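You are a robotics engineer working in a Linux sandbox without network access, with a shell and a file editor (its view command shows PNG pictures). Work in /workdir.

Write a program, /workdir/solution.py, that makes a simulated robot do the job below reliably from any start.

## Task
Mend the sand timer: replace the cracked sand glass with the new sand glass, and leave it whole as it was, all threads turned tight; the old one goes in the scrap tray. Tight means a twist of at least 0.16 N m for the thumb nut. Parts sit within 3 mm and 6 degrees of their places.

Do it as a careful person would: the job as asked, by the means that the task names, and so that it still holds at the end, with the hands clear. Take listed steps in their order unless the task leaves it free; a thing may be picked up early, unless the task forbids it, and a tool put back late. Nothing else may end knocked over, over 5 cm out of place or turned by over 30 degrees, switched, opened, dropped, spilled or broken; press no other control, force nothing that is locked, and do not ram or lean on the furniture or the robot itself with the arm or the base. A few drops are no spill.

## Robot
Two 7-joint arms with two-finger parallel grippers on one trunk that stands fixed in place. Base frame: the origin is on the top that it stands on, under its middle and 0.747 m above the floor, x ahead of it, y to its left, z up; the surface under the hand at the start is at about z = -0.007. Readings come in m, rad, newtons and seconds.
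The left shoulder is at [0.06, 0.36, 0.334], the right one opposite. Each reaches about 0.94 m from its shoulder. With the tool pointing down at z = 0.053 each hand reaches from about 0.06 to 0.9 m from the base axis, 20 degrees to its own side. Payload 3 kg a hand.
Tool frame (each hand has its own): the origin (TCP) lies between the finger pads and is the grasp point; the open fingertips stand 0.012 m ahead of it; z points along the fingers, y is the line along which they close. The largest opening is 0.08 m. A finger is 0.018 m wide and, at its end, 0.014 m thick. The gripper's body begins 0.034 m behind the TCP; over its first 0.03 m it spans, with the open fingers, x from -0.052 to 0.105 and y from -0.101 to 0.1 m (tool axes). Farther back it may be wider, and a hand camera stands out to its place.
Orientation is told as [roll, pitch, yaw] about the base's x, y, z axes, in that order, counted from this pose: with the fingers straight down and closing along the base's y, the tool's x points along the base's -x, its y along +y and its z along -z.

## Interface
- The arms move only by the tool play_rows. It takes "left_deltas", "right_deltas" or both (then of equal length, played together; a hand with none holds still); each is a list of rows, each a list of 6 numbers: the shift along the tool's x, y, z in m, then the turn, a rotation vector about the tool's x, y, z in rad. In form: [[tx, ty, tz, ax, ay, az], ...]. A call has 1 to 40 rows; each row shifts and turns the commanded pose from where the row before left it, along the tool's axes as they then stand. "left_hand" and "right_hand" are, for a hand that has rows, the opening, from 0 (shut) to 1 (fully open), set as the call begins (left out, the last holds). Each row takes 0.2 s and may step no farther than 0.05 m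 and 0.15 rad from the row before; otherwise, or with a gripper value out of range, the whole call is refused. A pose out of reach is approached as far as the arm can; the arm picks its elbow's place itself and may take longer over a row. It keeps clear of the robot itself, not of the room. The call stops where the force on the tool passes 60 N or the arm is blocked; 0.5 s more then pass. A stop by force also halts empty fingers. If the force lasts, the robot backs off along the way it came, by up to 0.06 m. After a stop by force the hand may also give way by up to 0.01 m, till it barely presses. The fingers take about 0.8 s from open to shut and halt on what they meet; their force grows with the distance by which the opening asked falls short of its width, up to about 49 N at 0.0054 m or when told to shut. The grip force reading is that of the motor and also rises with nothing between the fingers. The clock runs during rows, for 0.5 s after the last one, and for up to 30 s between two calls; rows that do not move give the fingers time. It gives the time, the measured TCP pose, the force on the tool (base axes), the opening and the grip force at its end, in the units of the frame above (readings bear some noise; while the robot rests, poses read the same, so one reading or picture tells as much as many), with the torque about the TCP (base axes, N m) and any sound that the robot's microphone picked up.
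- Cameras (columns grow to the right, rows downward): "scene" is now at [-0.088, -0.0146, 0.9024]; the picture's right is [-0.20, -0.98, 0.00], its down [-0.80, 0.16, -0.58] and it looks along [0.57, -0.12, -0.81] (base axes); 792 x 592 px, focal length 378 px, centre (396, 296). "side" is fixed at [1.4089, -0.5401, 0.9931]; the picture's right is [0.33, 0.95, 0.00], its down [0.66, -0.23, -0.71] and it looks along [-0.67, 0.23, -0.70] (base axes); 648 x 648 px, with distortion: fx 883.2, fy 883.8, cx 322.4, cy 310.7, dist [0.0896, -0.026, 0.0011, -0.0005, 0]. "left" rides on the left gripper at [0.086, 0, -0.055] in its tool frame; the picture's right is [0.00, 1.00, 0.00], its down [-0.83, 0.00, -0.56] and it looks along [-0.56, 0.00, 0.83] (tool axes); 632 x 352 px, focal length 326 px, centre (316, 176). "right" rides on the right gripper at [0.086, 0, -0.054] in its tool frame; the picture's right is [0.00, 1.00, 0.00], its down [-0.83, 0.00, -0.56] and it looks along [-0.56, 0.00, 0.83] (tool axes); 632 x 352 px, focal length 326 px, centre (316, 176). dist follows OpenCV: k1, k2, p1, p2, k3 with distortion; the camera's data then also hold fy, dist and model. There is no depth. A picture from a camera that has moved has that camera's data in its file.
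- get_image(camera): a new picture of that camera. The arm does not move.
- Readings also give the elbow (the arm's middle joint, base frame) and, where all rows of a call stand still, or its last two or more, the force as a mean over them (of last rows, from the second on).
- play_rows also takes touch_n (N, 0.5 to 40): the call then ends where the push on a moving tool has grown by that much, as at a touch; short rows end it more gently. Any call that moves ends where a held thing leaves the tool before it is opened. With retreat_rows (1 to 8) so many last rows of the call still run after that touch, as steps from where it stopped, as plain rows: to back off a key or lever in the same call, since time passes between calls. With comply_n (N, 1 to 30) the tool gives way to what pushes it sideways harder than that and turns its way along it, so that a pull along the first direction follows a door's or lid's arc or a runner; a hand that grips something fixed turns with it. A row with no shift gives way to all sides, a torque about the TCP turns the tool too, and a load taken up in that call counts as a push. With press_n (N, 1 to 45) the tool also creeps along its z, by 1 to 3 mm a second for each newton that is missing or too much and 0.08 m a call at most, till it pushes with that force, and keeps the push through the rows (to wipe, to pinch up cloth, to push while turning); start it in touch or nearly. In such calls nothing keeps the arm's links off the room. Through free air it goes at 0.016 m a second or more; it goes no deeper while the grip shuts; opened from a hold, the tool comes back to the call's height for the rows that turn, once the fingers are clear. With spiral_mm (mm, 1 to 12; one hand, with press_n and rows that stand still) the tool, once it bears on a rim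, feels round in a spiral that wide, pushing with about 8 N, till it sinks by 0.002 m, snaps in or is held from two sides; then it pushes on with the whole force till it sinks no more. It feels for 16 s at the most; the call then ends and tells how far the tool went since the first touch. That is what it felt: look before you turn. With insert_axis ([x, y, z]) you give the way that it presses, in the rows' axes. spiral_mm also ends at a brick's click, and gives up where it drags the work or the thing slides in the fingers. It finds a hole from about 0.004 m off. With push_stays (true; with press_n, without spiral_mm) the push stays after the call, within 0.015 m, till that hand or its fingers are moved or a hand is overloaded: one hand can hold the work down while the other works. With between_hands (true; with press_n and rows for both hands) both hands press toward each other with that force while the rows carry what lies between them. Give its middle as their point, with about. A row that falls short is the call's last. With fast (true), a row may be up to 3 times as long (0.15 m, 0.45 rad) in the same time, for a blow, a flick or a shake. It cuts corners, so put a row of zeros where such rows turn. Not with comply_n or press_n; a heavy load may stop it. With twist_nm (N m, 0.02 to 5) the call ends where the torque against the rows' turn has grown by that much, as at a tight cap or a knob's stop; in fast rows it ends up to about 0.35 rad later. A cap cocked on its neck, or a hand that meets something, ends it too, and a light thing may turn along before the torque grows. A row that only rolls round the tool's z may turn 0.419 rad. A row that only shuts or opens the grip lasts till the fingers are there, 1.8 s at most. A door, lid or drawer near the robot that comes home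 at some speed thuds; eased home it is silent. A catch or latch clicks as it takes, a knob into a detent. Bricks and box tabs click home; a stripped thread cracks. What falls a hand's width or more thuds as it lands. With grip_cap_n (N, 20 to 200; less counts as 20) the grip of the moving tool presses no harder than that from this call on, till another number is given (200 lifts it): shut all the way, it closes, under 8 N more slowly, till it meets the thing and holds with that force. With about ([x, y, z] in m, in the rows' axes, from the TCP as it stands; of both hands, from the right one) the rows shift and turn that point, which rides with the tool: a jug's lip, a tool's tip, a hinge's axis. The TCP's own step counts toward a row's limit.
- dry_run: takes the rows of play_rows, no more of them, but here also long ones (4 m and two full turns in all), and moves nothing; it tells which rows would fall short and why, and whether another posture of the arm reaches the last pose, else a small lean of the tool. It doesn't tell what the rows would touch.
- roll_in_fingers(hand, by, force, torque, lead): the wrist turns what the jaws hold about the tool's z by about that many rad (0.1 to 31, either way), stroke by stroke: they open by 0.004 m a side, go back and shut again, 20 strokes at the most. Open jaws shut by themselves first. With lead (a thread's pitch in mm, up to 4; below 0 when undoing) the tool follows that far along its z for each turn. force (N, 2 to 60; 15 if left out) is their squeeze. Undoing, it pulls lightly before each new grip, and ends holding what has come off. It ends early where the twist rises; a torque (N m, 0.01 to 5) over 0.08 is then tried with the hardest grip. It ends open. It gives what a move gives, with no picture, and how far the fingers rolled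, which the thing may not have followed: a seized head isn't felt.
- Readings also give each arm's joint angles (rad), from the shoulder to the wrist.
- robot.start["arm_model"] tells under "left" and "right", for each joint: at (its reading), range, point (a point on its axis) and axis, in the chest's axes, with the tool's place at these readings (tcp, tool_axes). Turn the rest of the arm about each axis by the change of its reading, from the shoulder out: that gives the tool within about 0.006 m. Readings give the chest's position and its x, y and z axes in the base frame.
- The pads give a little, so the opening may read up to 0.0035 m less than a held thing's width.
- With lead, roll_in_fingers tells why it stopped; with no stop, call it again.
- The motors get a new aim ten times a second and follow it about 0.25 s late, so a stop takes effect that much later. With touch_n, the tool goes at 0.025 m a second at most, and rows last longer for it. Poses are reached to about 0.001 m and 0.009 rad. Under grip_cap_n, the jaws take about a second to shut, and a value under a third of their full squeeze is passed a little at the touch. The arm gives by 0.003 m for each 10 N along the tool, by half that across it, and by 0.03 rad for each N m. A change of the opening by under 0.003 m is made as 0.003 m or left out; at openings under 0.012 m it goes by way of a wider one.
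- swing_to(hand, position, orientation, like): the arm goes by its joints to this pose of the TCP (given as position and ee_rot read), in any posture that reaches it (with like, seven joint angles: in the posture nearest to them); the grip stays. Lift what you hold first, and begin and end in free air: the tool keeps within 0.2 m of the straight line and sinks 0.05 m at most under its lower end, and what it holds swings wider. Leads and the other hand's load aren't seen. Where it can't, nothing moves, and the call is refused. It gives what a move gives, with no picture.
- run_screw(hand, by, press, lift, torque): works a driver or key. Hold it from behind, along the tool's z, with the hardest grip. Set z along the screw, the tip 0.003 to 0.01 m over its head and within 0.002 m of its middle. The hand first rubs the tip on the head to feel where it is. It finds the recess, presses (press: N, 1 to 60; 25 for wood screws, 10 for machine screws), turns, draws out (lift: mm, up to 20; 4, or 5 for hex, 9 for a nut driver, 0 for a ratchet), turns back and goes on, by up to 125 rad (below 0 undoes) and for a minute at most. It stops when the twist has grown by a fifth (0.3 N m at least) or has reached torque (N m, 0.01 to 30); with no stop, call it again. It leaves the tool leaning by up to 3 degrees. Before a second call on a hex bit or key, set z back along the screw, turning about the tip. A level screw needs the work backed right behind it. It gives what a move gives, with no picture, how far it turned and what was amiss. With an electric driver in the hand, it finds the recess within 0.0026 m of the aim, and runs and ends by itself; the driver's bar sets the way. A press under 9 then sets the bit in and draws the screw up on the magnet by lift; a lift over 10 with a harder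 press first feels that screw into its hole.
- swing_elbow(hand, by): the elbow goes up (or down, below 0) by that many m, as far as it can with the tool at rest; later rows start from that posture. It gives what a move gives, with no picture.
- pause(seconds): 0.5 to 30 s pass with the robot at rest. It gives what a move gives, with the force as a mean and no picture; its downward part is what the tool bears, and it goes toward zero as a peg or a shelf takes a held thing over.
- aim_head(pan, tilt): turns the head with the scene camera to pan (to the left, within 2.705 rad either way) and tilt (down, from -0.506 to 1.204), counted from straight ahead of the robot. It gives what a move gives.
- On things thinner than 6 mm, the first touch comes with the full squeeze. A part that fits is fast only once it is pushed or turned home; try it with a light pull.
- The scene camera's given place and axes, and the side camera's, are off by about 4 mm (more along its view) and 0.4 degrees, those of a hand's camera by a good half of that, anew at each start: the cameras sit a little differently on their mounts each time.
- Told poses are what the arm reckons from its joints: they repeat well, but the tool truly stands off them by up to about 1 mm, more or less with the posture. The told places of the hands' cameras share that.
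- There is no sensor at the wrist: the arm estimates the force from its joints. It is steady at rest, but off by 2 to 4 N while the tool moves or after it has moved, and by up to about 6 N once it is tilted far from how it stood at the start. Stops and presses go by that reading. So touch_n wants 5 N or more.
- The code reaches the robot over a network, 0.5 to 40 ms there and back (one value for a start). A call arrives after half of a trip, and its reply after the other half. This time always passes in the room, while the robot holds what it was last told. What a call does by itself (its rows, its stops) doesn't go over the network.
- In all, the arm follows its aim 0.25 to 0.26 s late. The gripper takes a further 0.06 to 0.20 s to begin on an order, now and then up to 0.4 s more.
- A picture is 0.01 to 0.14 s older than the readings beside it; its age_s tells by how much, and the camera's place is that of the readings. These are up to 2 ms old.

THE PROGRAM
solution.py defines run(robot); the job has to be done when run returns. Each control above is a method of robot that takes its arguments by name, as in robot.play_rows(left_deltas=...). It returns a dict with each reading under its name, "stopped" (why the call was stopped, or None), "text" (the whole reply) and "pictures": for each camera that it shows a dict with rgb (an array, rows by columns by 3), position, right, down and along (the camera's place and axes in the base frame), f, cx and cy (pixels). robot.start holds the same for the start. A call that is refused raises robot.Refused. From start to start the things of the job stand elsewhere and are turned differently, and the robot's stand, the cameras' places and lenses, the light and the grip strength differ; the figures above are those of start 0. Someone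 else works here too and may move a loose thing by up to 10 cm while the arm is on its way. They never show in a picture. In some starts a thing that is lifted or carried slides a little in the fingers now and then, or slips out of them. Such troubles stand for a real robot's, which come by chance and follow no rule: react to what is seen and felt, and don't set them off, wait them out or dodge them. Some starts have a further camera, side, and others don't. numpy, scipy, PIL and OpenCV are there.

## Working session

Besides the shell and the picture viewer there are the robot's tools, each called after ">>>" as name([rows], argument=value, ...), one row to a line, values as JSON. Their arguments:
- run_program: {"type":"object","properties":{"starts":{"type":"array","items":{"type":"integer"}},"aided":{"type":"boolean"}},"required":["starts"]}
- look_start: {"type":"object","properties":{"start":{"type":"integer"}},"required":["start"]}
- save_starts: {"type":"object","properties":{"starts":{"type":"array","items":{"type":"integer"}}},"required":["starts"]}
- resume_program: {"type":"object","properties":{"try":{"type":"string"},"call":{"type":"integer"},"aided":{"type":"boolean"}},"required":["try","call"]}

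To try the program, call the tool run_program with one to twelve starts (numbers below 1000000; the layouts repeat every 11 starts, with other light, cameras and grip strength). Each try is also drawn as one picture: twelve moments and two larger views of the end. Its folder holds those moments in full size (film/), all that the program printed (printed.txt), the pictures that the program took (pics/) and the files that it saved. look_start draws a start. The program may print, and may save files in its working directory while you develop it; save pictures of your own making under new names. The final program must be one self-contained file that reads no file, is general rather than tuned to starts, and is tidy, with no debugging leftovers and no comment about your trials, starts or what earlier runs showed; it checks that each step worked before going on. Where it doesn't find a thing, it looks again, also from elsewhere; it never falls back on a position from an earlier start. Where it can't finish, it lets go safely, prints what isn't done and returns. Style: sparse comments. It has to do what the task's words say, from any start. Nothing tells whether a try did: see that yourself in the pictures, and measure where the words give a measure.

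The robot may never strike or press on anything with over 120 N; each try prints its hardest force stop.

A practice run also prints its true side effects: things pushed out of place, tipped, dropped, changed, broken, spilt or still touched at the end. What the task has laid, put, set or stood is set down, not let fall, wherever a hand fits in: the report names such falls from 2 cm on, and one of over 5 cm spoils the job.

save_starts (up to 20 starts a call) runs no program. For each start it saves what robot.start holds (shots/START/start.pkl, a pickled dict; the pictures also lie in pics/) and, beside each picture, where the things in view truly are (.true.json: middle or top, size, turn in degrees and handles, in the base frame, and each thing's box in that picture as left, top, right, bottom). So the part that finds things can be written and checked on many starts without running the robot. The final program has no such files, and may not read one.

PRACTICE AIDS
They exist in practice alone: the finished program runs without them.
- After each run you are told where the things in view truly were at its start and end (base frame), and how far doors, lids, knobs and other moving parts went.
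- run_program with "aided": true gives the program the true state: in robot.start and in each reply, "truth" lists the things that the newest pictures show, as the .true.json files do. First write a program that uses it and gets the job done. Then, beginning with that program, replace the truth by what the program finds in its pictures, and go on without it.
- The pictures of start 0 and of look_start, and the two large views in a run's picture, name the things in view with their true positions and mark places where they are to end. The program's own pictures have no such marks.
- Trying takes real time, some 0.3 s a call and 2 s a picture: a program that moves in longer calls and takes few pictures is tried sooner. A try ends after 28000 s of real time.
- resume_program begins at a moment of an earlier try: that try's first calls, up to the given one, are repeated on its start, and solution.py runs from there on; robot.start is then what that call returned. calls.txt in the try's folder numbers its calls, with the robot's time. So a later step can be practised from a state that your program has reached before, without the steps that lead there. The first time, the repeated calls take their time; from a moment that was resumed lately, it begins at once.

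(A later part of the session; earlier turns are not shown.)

```bash
cd /workdir; wc -l src/*.py; cat src/a_head.py src/b_shapes.py src/c_view.py
```

```text
   28 src/a_head.py
  106 src/b_shapes.py
  201 src/c_view.py
   94 src/d_bench.py
  210 src/e_arm.py
  414 src/f_job.py
  236 src/g_nuts.py
   60 src/i_main.py
 1349 total
"""Replace the cracked glass of a sand timer with the new one and screw the timer together again."""
import math
from collections import namedtuple

import cv2
import numpy as np
from scipy import ndimage
from scipy.optimize import least_squares
from scipy.spatial import cKDTree
from scipy.spatial.transform import Rotation

TURN = 2 * math.pi
UP = np.array([0.0, 0.0, 1.0])
FLAT = np.array([1.0, 1.0, 0.0])


def turn_z(angle):
    return Rotation.from_rotvec([0, 0, angle]).as_matrix()


def unit(v):
    return v / (np.linalg.norm(v, axis=-1, keepdims=True) + 1e-12)


def wrap(angle, period=TURN):
    return (angle + period / 2) % period - period / 2


# ---------------------------------------------------------------- shapes

# A turned solid: its profile runs from the foot up as (radius, height); one point alone is a ring.
# A profile of (x, y, z) points is a wire.
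Solid = namedtuple("Solid", "profile at opaque drawn")


def solid(profile_mm, at=(0, 0, 0), opaque=True):
    return Solid(np.array(profile_mm, float) / 1000, np.array(at, float), opaque, True)


def blind(solids):
    """The same solids as things that only hide others."""
    return [s._replace(drawn=False) for s in solids]


def moved(solids, by):
    return [s._replace(at=s.at + by) for s in solids]


POSTS = [0.045 * np.array([math.cos(k * TURN / 3), math.sin(k * TURN / 3), 0]) for k in range(3)]
SEAT_Z, CUP_Z, PLATE_Z, NUT_Z, STUD_Z = 0.030, 0.139, 0.151, 0.161, 0.171
NUT_H, CUP_H, PLATE_H, GLASS_H = 0.020, 0.011, 0.026, 0.116

NUT = [solid([(0, 0), (11.5, 0), (11.5, 16), (8, 20), (0, 20)])]
CUP = [solid([(0, 0), (24.2, 0), (24.2, 11), (0, 11)])]
DISC = [solid([(0, 0), (55.8, 0), (57.8, 2), (57.8, 8), (55.8, 10), (0, 10)]),
        solid([(12.9, 10), (12.9, 24.7), (11.6, 26), (0, 26)])]
HOLES = [solid([(3.6, 10)], p, False) for p in POSTS]
PLATE = DISC + HOLES
STUDS = [solid([(2.6, 151), (2.6, 171), (0, 171)], p) for p in POSTS]
BASE = [solid([(0, 16), (58, 16), (58, 28), (56, 30), (0, 30)]),
        solid([(24, 30), (24, 37), (16.2, 37)])]
FRAME = BASE + STUDS + [solid([(6.8, 30), (6.8, 34), (5.1, 38), (5.1, 143), (6.8, 147), (6.8, 151), (0, 151)], p)
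                        for p in POSTS]
BULB = [(14.8, 10), (17.5, 14), (21.6, 19), (23, 24), (23.2, 29), (22.9, 34), (20.9, 40), (16.4, 47), (7.9, 54),
        (3.3, 58)]
GLASS = [solid([(14.8, 2)] + BULB + [(r, 116 - z) for r, z in BULB[-2::-1]] + [(14.8, 114), (13, 116), (0, 116)],
               opaque=False)]
SAND = [solid([(22.3, 31)], opaque=False)] + blind([solid([(13.5, 1), (13.5, 10), (17, 15), (20.5, 21), (22, 32)])])
TRAY = [solid([(math.copysign(43, math.cos(a)) + 12 * math.cos(a), math.copysign(73, math.sin(a)) + 12 * math.sin(a), 30)
               for a in np.radians([q + d for q in range(0, 360, 90) for d in (1, 45, 89)] + [1])], opaque=False)]


def outline(solids, eye, step):
    """Points and tangents of the creases and silhouettes that are seen from eye, and whose they are."""
    points, tangents, owner = [], [], []

    def add_line(start, end, name):
        count = max(1, int(np.linalg.norm(np.cross(end - start, unit(eye - start))) / step))
        points.append(start + np.outer((np.arange(count) + 0.5) / count, end - start))
        tangents.append(np.tile(unit(end - start), (count, 1)))
        owner.append(np.full(count, name))

    for index, s in enumerate(solids):
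        if not s.drawn:
            continue
        if s.profile.shape[1] == 3:
            for start, end in zip(s.profile[:-1], s.profile[1:]):
                add_line(s.at + start, s.at + end, index * 100)
            continue
        r, z = s.profile.T
        e = eye - s.at
        rho, phi = math.hypot(e[0], e[1]) + 1e-9, math.atan2(e[1], e[0])
        normal = unit(np.c_[np.diff(z), -np.diff(r)])
        level = normal[:, 1] * (e[2] - z[:-1]) - normal[:, 0] * r[:-1]
        for k in np.flatnonzero(r > 0):
            a = np.linspace(-math.pi, math.pi, max(12, int(TURN * r[k] / step)), endpoint=False)
            front = [normal[j, 0] * rho * np.cos(a) + level[j] > 0 for j in (k - 1, k) if 0 <= j < len(normal)]
            if len(front) == 2 and normal[k - 1] @ normal[k] > 0.85:
                a = a[front[0] != front[1]]
            elif front and s.opaque:
                a = a[front[0] | front[-1]]
            c, n = np.cos(a + phi), np.sin(a + phi)
            points.append(s.at + np.c_[r[k] * c, r[k] * n, np.full(len(a), z[k])])
            tangents.append(np.c_[-n, c, 0 * a])
            owner.append(np.full(len(a), index * 100 + k))
        for j in np.flatnonzero(np.abs(level) < np.abs(normal[:, 0]) * rho):
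            half = math.acos(-level[j] / (normal[j, 0] * rho))
            for a in (phi - half, phi + half):
                add_line(*(s.at + np.c_[r[j:j + 2] * math.cos(a), r[j:j + 2] * math.sin(a), z[j:j + 2]]), index * 100 + 50 + j)
    points, tangents, owner = (np.concatenate(v) for v in (points, tangents, owner))
    seen = ~hidden(points, solids, eye)
    return points[seen], tangents[seen], owner[seen]


def hidden(points, solids, eye):
    """Which points lie behind the opaque solids, each taken as a stack of slightly smaller drums."""
    ray = eye - points
    ray[np.abs(ray[:, 2]) < 1e-9, 2] = 1e-9
    flat = (ray[:, :2] ** 2).sum(1) + 1e-12
    out = np.zeros(len(points), bool)
    for s in solids:
        if not s.opaque:
            continue
        q = points - s.at
        nearest = -(q[:, :2] * ray[:, :2]).sum(1) / flat
        for (r0, z0), (r1, z1) in zip(s.profile[:-1], s.profile[1:]):
            if z1 - z0 > 0.001:
                t0, t1 = (z0 + 3e-4 - q[:, 2]) / ray[:, 2], (z1 - 3e-4 - q[:, 2]) / ray[:, 2]
                low, high = np.maximum(np.minimum(t0, t1), 0), np.minimum(np.maximum(t0, t1), 1)
                at = q[:, :2] + ray[:, :2] * np.clip(nearest, low, high)[:, None]
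                out |= (low < high) & (np.hypot(*at.T) < min(r0, r1) - 3e-4)
    return out


# ---------------------------------------------------------------- seeing

class Pose(namedtuple("Pose", "p R")):
    def apply(self, points):
        return points @ self.R.T + self.p

    def local(self, points):
        return (points - self.p) @ self.R

    def __matmul__(self, other):
        return Pose(self.apply(other.p), self.R @ other.R)

    def inverse(self):
        return Pose(self.local(np.zeros(3)), self.R.T)

    def nudged(self, d):
        """Shifted in the outer axes and turned about its own."""
        return Pose(self.p + d[:3], self.R @ Rotation.from_rotvec(d[3:]).as_matrix())

    @property
    def yaw(self):
        return math.atan2(self.R[1, 0], self.R[0, 0])

    @property
    def tilt(self):
        return math.acos(np.clip(self.R[2, 2], -1, 1))


def upright(p, yaw=0.0):
    return Pose(np.array(p, float), turn_z(yaw))


class View:
    """A picture, its camera and its edges."""
    BINS = 8

    def __init__(self, picture):
        self.rgb = picture["rgb"]
        self.f, self.centre = picture["f"], np.array([picture["cx"], picture["cy"]]) - 0.5
        if picture.get("dist") is not None:
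            lens = np.array([[self.f, 0, picture["cx"]], [0, picture.get("fy", self.f), picture["cy"]], [0, 0, 1]])
            plain = lens.copy()
            plain[1, 1] = self.f
            self.rgb = cv2.undistort(self.rgb, lens, np.array(picture["dist"], float), None, plain)
        axes = Rotation.from_matrix(np.array([picture[k] for k in ("right", "down", "along")], float).T)
        self.camera = Pose(np.array(picture["position"], float), axes.as_matrix())
        self.covered = np.zeros(self.rgb.shape[:2], np.uint8)
        self.tree = self.gaps = self.hand = None

    def project(self, points, camera=None):
        q = (camera or self.camera).local(points)
        return q[..., :2] / np.maximum(q[..., 2:], 1e-3) * self.f + self.centre

    def on_level(self, pixels, z):
        ray = np.concatenate([(pixels - self.centre) / self.f, np.ones(np.shape(pixels)[:-1] + (1,))], -1)
        ray = ray @ self.camera.R.T
        return self.camera.p + ray * (z - self.camera.p[2]) / np.minimum(ray[..., 2:], -1e-3)

    def cover(self, points):
        cv2.fillConvexPoly(self.covered, cv2.convexHull(np.int32(self.project(points).clip(-9999, 9999))), 1)

    def cells(self, pixels):
        """Rows and columns of pixels, and whether each is in open view."""
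        height, width = self.covered.shape
        col, row = np.moveaxis(np.rint(pixels).astype(int), -1, 0)
        inside = (col > 1) & (col < width - 2) & (row > 1) & (row < height - 2)
        row, col = row.clip(0, height - 1), col.clip(0, width - 1)
        return row, col, inside & (self.covered[row, col] == 0)

    def find_edges(self):
        if self.tree is not None:
            return
        image = cv2.GaussianBlur(np.log(self.rgb.astype(np.float32) + 60), (0, 0), 0.9)
        gx, gy = (cv2.Scharr(image, cv2.CV_32F, *d) / 32 for d in ((1, 0), (0, 1)))
        xx, yy, xy = ((a * b).sum(2) for a, b in ((gx, gx), (gy, gy), (gx, gy)))
        power = np.sqrt(np.hypot(xx - yy, 2 * xy))
        row, col = np.nonzero(power > max(0.012, 3 * np.median(power)))
        angle = 0.5 * np.arctan2(2 * xy[row, col], (xx - yy)[row, col])
        normal = np.c_[np.cos(angle), np.sin(angle)]
        here = power[row, col]
        fore, aft = (ndimage.map_coordinates(power, [row + k * normal[:, 1], col + k * normal[:, 0]], order=1,
                                             mode="nearest") for k in (1, -1))
        peak = (here > fore) & (here >= aft)
        shift = 0.5 * (fore - aft)[peak] / (2 * here - fore - aft)[peak]
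        self.edges = np.c_[col, row][peak] + normal[peak] * shift[:, None]
        self.angles = angle[peak]
        self.tree = cKDTree(self.keys(self.edges, self.angles))

    @staticmethod
    def keys(pixels, angles):
        return np.c_[pixels, 2.5 * np.cos(2 * angles), 2.5 * np.sin(2 * angles)]

    def edge_gaps(self):
        """For each direction, the distance from every pixel to an edge that runs that way."""
        if self.gaps is None:
            self.find_edges()
            row, col, _ = self.cells(self.edges)
            self.gaps = np.empty((self.BINS,) + self.covered.shape, np.float32)
            for k in range(self.BINS):
                alike = np.abs(wrap(self.angles - k * math.pi / self.BINS, math.pi)) < 0.85 * math.pi / self.BINS
                blank = np.ones(self.covered.shape, np.uint8)
                blank[row[alike], col[alike]] = 0
                self.gaps[k] = cv2.distanceTransform(blank, cv2.DIST_L2, 3)
        return self.gaps

    def contour(self, solids, pose, spacing=2.0, camera=None):
        """The model's outline in its own axes, with each point's pixel and edge direction."""
        camera = camera or self.camera
        eye = pose.local(camera.p)
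        step = spacing * np.linalg.norm(eye - solids[0].at) / self.f
        points, tangents, owner = outline(solids, eye, step)
        pixels = self.project(pose.apply(points), camera)
        along = self.project(pose.apply(points + 1e-4 * tangents), camera) - pixels
        return points, pixels, np.arctan2(along[:, 0], -along[:, 1]), owner

    def match(self, solids, pose, camera=None):
        """Outline points in open view, their normals, the nearest like edges and the distances to them."""
        self.find_edges()
        points, pixels, angles, owner = self.contour(solids, pose, camera=camera)
        keep = self.cells(pixels)[2]
        gap, index = self.tree.query(self.keys(pixels[keep], angles[keep]))
        normals = np.c_[np.cos(angles), np.sin(angles)][keep]
        return points[keep], normals, self.edges[index.clip(0, len(self.edges) - 1)], gap, owner[keep]

    def score(self, solids, pose, part=None):
        """The share of the outline (of the first `part` solids) that lies on edges; 0 if too little is in view."""
        _, _, _, gap, owner = self.match(solids, pose)
        if part:
            gap = gap[owner < 100 * part]
        return float(np.exp(-(gap / 1.6) ** 4).mean()) if len(gap) >= 12 else 0.0

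    def scan(self, solids, pose, shifts, slack):
        """A quick score of the model at each of many shifts."""
        gaps = self.edge_gaps()
        points, _, angles, _ = self.contour(solids, pose, 3.0)
        pick = np.linspace(0, len(points) - 1, min(len(points), 160)).astype(int)
        bins = np.rint(angles[pick] / math.pi * self.BINS).astype(int) % self.BINS
        row, col, seen = self.cells(self.project(pose.apply(points[pick]) + shifts[:, None]))
        hits = np.exp(-(gaps[bins, row, col] / slack) ** 2) * seen
        return hits.sum(1) / np.maximum(seen.sum(1), 0.5 * len(pick))


def refine(views, solids, pose, spread, mount_spread=(0,) * 6):
    """Pull a pose, and optionally the camera's mount, onto the edges; spread is how far each may be off."""
    spread = np.r_[spread, mount_spread].astype(float)
    free = np.flatnonzero(spread)
    change = np.zeros(12)

    def placed(d):
        mount = upright([0, 0, 0]).nudged(d[6:])
        return pose.nudged(d[:6]), [v.camera @ mount for v in views]

    for reach in (3.0, 2.2, 1.6, 1.4):
        now, cameras = placed(change)
        pairs = []
        for view, camera in zip(views, cameras):
            points, normals, edges, gap, _ = view.match(solids, now, camera)
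            near = gap < reach + 0.5
            pairs.append((points[near], normals[near], edges[near]))

        def errors(x):
            change[free] = x * spread[free]
            now, cameras = placed(change)
            out = [((view.project(now.apply(points), camera) - edges) * normals).sum(1)
                   for view, camera, (points, normals, edges) in zip(views, cameras, pairs)]
            out = np.concatenate(out) / (reach / 3)
            return np.r_[np.sign(out) * np.sqrt(np.log1p(out ** 2)) * 0.6, x]

        change[free] = least_squares(errors, change[free] / spread[free], diff_step=None, max_nfev=12).x * spread[free]
    return placed(change)[0], upright([0, 0, 0]).nudged(change[6:])


def search(view, solids, centre, radius, turns=(np.eye(3),), rises=(0.0,), keep=4):
    """The likeliest poses of a model within radius of centre, best first, as (score, pose)."""
    top = UP * max(s.at[2] + s.profile[:, -1].max() for s in solids)
    distance = np.linalg.norm(view.camera.p - centre - top)
    step = min(2.5 * distance / view.f, max(radius / 3, 5e-4))
    across = max(1, math.ceil(2 * radius / (0.18 * distance)))
    half = math.ceil(radius / across / step)
    line = np.arange(-half, half + 1) * step
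    shifts = np.stack(np.meshgrid(line, line, rises, indexing="ij"), -1)
    tiles = ((np.arange(across) + 0.5) / across * 2 - 1) * radius
    found = []
    for x in tiles:
        for y in tiles:
            middle = centre + [x, y, 0]
            corners = middle + shifts[::half, ::half, 0].reshape(-1, 3) + top / 2
            if across > 1 and (math.hypot(x, y) > radius * (1 + 1 / across) or not view.cells(view.project(corners))[2].any()):
                continue
            for R in turns:
                scores = view.scan(solids, Pose(middle, R), shifts.reshape(-1, 3), 2.5)
                best = scores.argmax()
                found.append((scores[best] - 0.5 * np.median(scores), Pose(middle + shifts.reshape(-1, 3)[best], R)))
    found.sort(key=lambda item: -item[0])
    spread = [2 * step, 2 * step, 0.003, 0, 0, 0.15 if len(turns) > 1 else 0.03]
    poses = [refine([view], solids, pose, spread)[0] for _, pose in found[:keep]]
    return sorted(((view.score(solids, pose), pose) for pose in poses), key=lambda item: -item[0])


def yaws(period, step=0.26):
    return [turn_z(a) for a in np.linspace(0, period, math.ceil(period / step), endpoint=False)]
```

```bash
cd /workdir; cat src/d_bench.py src/e_arm.py
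```

```text
# ---------------------------------------------------------------- the bench

def ring(radius, z=0.0, count=24):
    a = np.linspace(0, TURN, count, endpoint=False)
    return np.c_[radius * np.cos(a), radius * np.sin(a), np.full(count, z)]


def disc(radius):
    return cv2.getStructuringElement(cv2.MORPH_ELLIPSE, (2 * radius + 1, 2 * radius + 1))


def apart(points, hull):
    """How far points lie outside a convex hull, seen from above."""
    sides = ring(1.0, count=32).T
    return (points @ sides - (hull @ sides).max(0)).max(-1)


class Thing:
    """Something on the bench; its pose is that of its foot. Parts have a grip height, a width and a seat."""

    def __init__(self, name, solids, radius, height, sure, period=None, grip=0.0, width=0.0, play=0.0):
        self.name, self.solids, self.radius, self.height = name, solids, radius, height
        self.sure, self.period = sure, period
        self.grip, self.width, self.opening = grip, width, width + 2 * play
        rim = TRAY[0].profile * FLAT if solids is TRAY else ring(radius)
        self.hull = np.r_[rim, rim + UP * height]
        self.pose = self.seat = None
        self.fallen = False

    @property
    def turns(self):
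        return yaws(self.period) if self.period else [np.eye(3)]


class Bench:
    """Bare places and tall things on the table, from one picture of the head camera."""
    CELL, CORNER, SIZE, TALLEST = 0.01, np.array([-0.2, -1.0]), (130, 200), 0.28

    def __init__(self, view, near):
        self.view, self.z = view, near[2]
        tone = np.log(cv2.GaussianBlur(view.rgb.astype(np.float32), (0, 0), 1.0) + 15)
        row, col, _ = view.cells(view.project(near + np.concatenate([ring(r, count=60) for r in (0.09, 0.13, 0.17)])))
        unlike = np.linalg.norm(tone[row, col][:, None] - tone[row, col], axis=2)
        usual = unlike[(unlike < 0.2).sum(1).argmax()] < 0.3
        row, col = row[usual], col[usual]
        tone -= np.median(tone[row, col], axis=0)
        light = tone.mean(2)
        even = np.linalg.norm(cv2.morphologyEx(tone, cv2.MORPH_GRADIENT, disc(1)), axis=2) < 0.16
        like = even & (np.linalg.norm(tone - light[..., None], axis=2) < 0.11) & (np.abs(light) < 0.7)
        labels = ndimage.label(cv2.morphologyEx(np.uint8(like), cv2.MORPH_OPEN, disc(2)))[0]
        votes = np.bincount(labels[row, col], minlength=2)[1:]
        top = np.isin(labels, 1 + np.flatnonzero(votes >= min(5, votes.max())))
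        self.top = cv2.morphologyEx(np.uint8(top), cv2.MORPH_CLOSE, disc(3))
        self.pale = cv2.morphologyEx(np.uint8(tone.min(2) > 0.4) & ~self.top, cv2.MORPH_CLOSE, disc(4))
        self.cells = np.stack(np.meshgrid(*map(np.arange, self.SIZE), [0], indexing="ij"), -1)[:, :, 0] * self.CELL
        self.cells += np.r_[self.CORNER, self.z]
        self.room = self.heights = None

    def shows(self, mask, points):
        row, col, seen = self.view.cells(self.view.project(points))
        return (mask[row, col] > 0) & seen

    def map_out(self, known):
        """The table goes on behind the known hulls; any other pale thing on it may be as tall as its picture allows."""
        table, behind = np.zeros((2,) + self.top.shape, np.uint8)
        cv2.fillConvexPoly(table, cv2.convexHull(cv2.findNonZero(self.top)), 1)
        for hull in known:
            cv2.fillConvexPoly(behind, cv2.convexHull(np.int32(self.view.project(hull))), 1)
        behind = cv2.dilate(behind, disc(4))
        bare = cv2.morphologyEx(self.top | behind & table, cv2.MORPH_CLOSE, disc(3))
        self.room = ndimage.distance_transform_edt(self.shows(bare, self.cells)) * self.CELL
        labels = ndimage.label(cv2.morphologyEx(self.pale & ~behind, cv2.MORPH_OPEN, disc(5)))[0]
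        inside = np.bincount(labels[table > 0], minlength=2)[1:]
        tall = cv2.dilate(np.uint8(np.isin(labels, 1 + np.flatnonzero(inside > 200))), disc(10)) & self.pale
        tall = cv2.morphologyEx(tall & cv2.dilate(table, disc(30)), cv2.MORPH_CLOSE, disc(7))
        footing = ndimage.binary_dilation(self.shows(tall, self.cells), disc(9))
        heights = np.zeros(self.SIZE)
        for height in np.arange(0.01, self.TALLEST + 0.001, 0.01):
            heights[footing & self.shows(tall, self.cells + UP * height)] = height
        self.heights = ndimage.maximum_filter(heights, footprint=disc(2))

    def index(self, points):
        return tuple(np.rint((points[..., :2] - self.CORNER) / self.CELL).astype(int).clip(0, np.array(self.SIZE) - 1).T)

    def clearance(self, points, hulls, pad=0.015):
        """How far the lowest of the points passes over whatever stands on the table."""
        heights = self.heights[self.index(points)]
        tops = np.where(heights > 0, heights + self.z, -1.0)
        for hull in hulls:
            near = apart(points, hull) < pad
            tops[near] = np.maximum(tops[near], hull[:, 2].max())
        return float((points[:, 2] - tops).min())


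# ---------------------------------------------------------------- moving

class Trouble(Exception):
    pass


class Dropped(Exception):
    pass


def patch(xs, ys, z):
    return np.array([(x, y, z) for x in xs for y in ys])


class Arm:
    """One arm. Its hand's axes are z up and x the way its camera looks; twist is the wrist's turn from mid-range."""
    FLIP = np.array([-1.0, 1.0, -1.0])
    STILL = [0.0] * 6
    TWIST, TIP, SPAN = 0.75 * math.pi, 0.012, 0.08
    PALM = np.r_[patch(np.linspace(-0.035, 0.035, 4), np.linspace(-0.102, 0.102, 11), 0.034),
                 patch([-0.035, 0.035], np.linspace(-0.102, 0.102, 7), 0.1),
                 patch(np.linspace(-0.12, 0.052, 10), [-0.025, 0, 0.025], 0.034)]
    WRIST = np.r_[ring(0.05, 0.11, 10), ring(0.055, 0.24, 10), patch([-0.065, -0.11], np.linspace(-0.1, 0.1, 7), 0.152)]
    UPPER_ARM, FOREARM = 0.327, 0.393

    def __init__(self, robot, readings, side):
        self.robot, self.readings, self.side = robot, readings, side
        self.sign = 1 if side == "left" else -1
        self.shoulder = np.array([0.06, 0.36 * self.sign])
        self.links = robot.start["arm_model"][side]
        self.chest = Pose(np.array(readings["chest position"], float), np.array(readings["chest axes"], float).T)
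        self.mount = upright([0, 0, 0])
        self.calibrated = False
        self.load = self.held = None
        self.aim = self.pose

    def read(self, name):
        return self.readings[f"{self.side}_{name}"]

    @property
    def pose(self):
        return Pose(np.array(self.read("position"), float), Rotation.from_euler("xyz", self.read("ee_rot")).as_matrix())

    def reach(self, p):
        return float(np.linalg.norm(p[:2] - self.shoulder))

    def bearing(self, p):
        return math.atan2(p[1] - self.shoulder[1], p[0] - self.shoulder[0])

    def around(self, reach, bearing, z):
        return np.r_[self.shoulder + reach * np.array([math.cos(bearing), math.sin(bearing)]), z]

    def twist(self, pose):
        return wrap(pose.yaw - self.bearing(pose.p) + self.sign * math.pi / 4)

    def twisted(self, p, twist):
        return upright(p, self.bearing(p) + twist - self.sign * math.pi / 4)

    def aside(self, pose):
        """A quarter turn of the wrist, if possible the way that draws the elbow toward the robot's middle."""
        return self.sign * math.copysign(math.pi / 2, 0.9 - self.sign * self.twist(pose))

    def body(self, pose):
        """Points on the low side of the palm, wrist and forearm."""
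        outward = turn_z(self.bearing(pose.p))
        lean = Rotation.from_rotvec(unit(np.cross(UP, pose.R[:, 2])) * pose.tilt).as_matrix()
        cuff = Pose(pose.p, lean @ outward)
        wrist, shoulder = cuff.apply(np.array([-0.088, 0, 0.207])), np.r_[self.shoulder, self.chest.p[2]]
        span = np.linalg.norm(wrist - shoulder)
        along = min((self.UPPER_ARM ** 2 - self.FOREARM ** 2 + span ** 2) / (2 * span), self.UPPER_ARM)
        line, across = (wrist - shoulder) / span, outward[:, 1]
        elbow = shoulder + along * line + math.sqrt(max(self.UPPER_ARM ** 2 - along ** 2, 0)) * unit(np.cross(line, across))
        forearm = np.linspace(wrist, elbow, 12) + 0.058 * unit(np.cross(elbow - wrist, across))
        return np.r_[pose.apply(self.PALM), cuff.apply(self.WRIST),
                     np.concatenate([forearm + y * across for y in np.linspace(-0.1, 0.1, 5)])]

    def fingertips(self, pose, opening):
        return pose.apply(patch([-0.01, 0.01], np.linspace(-1, 1, 5) * (opening / 2 + 0.014), -self.TIP))

    def underside(self, pose):
        points = [self.body(pose), self.fingertips(pose, self.read("opening"))]
        if self.load:
            points.append((pose @ self.held).apply(self.load.hull))
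        return np.concatenate(points)

    def play(self, rows, **options):
        """Play rows given in the hand's axes; returns why they stopped, if they did."""
        for first in range(0, len(rows), 40):
            part = [(np.array(row, float) * np.r_[self.FLIP, self.FLIP]).tolist() for row in rows[first:first + 40]]
            reply = self.robot.play_rows(**{f"{self.side}_deltas": part}, **options)
            self.readings.update(reply)
            for row in rows[first:first + 40]:
                self.aim = self.aim @ upright([0, 0, 0]).nudged(row)
            if reply["stopped"]:
                self.aim = self.pose
            if self.load and (self.read("opening") < self.load.width - 0.007 or "left the tool" in str(reply["stopped"])):
                raise Dropped
            if reply["stopped"]:
                return reply["stopped"]
        return None

    def hand_at(self, joints):
        pose, links = self.chest, self.links
        for point, axis, angle in zip(np.array(links["point"]), np.array(links["axis"]), joints - links["at"]):
            R = Rotation.from_rotvec(axis * angle).as_matrix()
            pose = pose @ Pose(point - R @ point, R)
        return pose @ Pose(np.array(links["tcp"]), np.array(links["tool_axes"]).T * self.FLIP)

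    def square_elbow(self):
        """The elbow wanders sideways as the wrist turns; bring it back over the shoulder, with the hand at rest."""
        def errors(joints):
            off = self.aim.inverse() @ self.hand_at(joints)
            return np.r_[5 * off.p, Rotation.from_matrix(off.R).as_rotvec(), joints[2] - now[2] + np.clip(now[2], -0.4, 0.4)]

        for _ in range(4):
            now = np.array(self.read("joint angles"), float)
            if abs(now[2]) < 0.25:
                return
            try:
                self.readings.update(self.robot.swing_to(
                    hand=self.side, position=self.aim.p.tolist(), like=least_squares(errors, now).x.tolist(),
                    orientation=Rotation.from_matrix(self.aim.R).as_euler("xyz").tolist()))
            except self.robot.Refused:
                return

    def path(self, start, goal, count, heights=None):
        """Poses along an arc round the shoulder, which keeps the elbow from swinging out behind."""
        ends = [np.r_[self.reach(pose.p), self.bearing(pose.p), pose.p[2], self.twist(pose),
                      Rotation.from_matrix(turn_z(-pose.yaw) @ pose.R).as_rotvec()] for pose in (start, goal)]
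        way = np.linspace(*ends, count + 1)
        if heights is not None:
            way[1:-1, 2] = np.interp(np.linspace(0, 1, count + 1), np.linspace(0, 1, len(heights)), heights)[1:-1]
        return [self.twisted(self.around(*x[:3]), x[3]).nudged(np.r_[0, 0, 0, x[4:]]) for x in way]

    def glide(self, goal, step, heights=None):
        count = 1
        while True:
            poses = self.path(self.aim, goal, count, heights if count > 1 else None)
            steps = [a.inverse() @ b for a, b in zip(poses, poses[1:])]
            rows = np.array([np.r_[s.p, Rotation.from_matrix(s.R).as_rotvec()] for s in steps])
            excess = max(np.linalg.norm(rows[:, :3], axis=1).max() / step, np.linalg.norm(rows[:, 3:], axis=1).max() / 0.145)
            if excess <= 1 and (heights is None or count > 3):
                break
            count = max(count + 1, math.ceil(count * excess))
        stopped = self.play(list(rows) + [self.STILL])
        if stopped:
            raise Trouble(f"the {self.side} arm was stopped: {stopped}")

    def move(self, goal, step=0.04, within=0.01):
        """Go through free air to a pose, and correct the place where that falls short."""
        self.aim = Pose(self.pose.p + np.clip(self.aim.p - self.pose.p, -5e-4, 5e-4), self.aim.R)
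        off = goal.inverse() @ self.aim
        if np.linalg.norm(off.p) > 1e-4 or Rotation.from_matrix(off.R).magnitude() > 0.001:
            self.glide(goal, step)
        for _ in range(2):
            miss = goal.p - self.pose.p
            if np.linalg.norm(miss) > 0.015:
                self.aim = self.pose
                raise Trouble(f"the {self.side} arm doesn't reach {goal.p.round(2)}")
            if np.linalg.norm(miss) > within:
                self.shift(0.7 * miss)

    def rise_to(self, z, step=0.03):
        self.move(Pose(np.r_[self.aim.p[:2], z], self.aim.R), step)

    def shift(self, by, count=1, **options):
        """A step in the base's axes from where the arm was last sent."""
        return self.play([np.r_[by @ self.aim.R / count, 0, 0, 0]] * count + [self.STILL], **options)

    def roll(self, angle, by=np.zeros(3), about=np.zeros(3), rate=0.41, **options):
        """Turn about the hand's z through the point `about` of the hand, while going `by` in the base's axes."""
        count = max(1, math.ceil(abs(angle) / rate))
        rows = [np.r_[by @ self.aim.R @ turn_z(angle * k / count) / count + about - turn_z(angle / count) @ about,
                      0, 0, angle / count] for k in range(count)]
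        return self.play(rows + [self.STILL], **options)

    def wind(self, twist, by=np.zeros(3)):
        self.roll(twist - self.twist(self.aim), by)

    def ease(self):
        """Stop pushing on whatever holds the hand."""
        self.play([np.r_[(self.pose.p - self.aim.p) @ self.aim.R, 0, 0, 0]])

    def lower(self, goal):
        """Feel straight down to a pose; returns how far short of it the hand was stopped."""
        for _ in range(5):
            before = self.pose.p[2]
            depth = before - goal.p[2]
            if depth < 0.0005 or not self.shift(-UP * depth, math.ceil(depth / 0.002), touch_n=5):
                break
            if before - self.pose.p[2] < 0.0006:
                break
        return self.pose.p[2] - goal.p[2]

    def jaws(self, opening):
        self.play([self.STILL], **{f"{self.side}_hand": float(np.clip(opening / self.SPAN, 0, 1))})
        return self.read("opening")

    def look(self):
        view = View(self.robot.get_image(camera=self.side)["pictures"][self.side])
        view.camera = view.camera @ self.mount
        view.hand, half = self.pose, self.read("opening") / 2
        finger = np.r_[patch([-0.011, 0.011], [half - 0.001, half + 0.016], -0.014),
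                       patch([-0.011, 0.011], [half - 0.001, half + 0.017], 0.002),
                       patch([-0.014, 0.014], [half + 0.002, half + 0.036], 0.034)]
        for side in (1, -1):
            view.cover(view.hand.apply(finger * [1, side, 1]))
        return view
```

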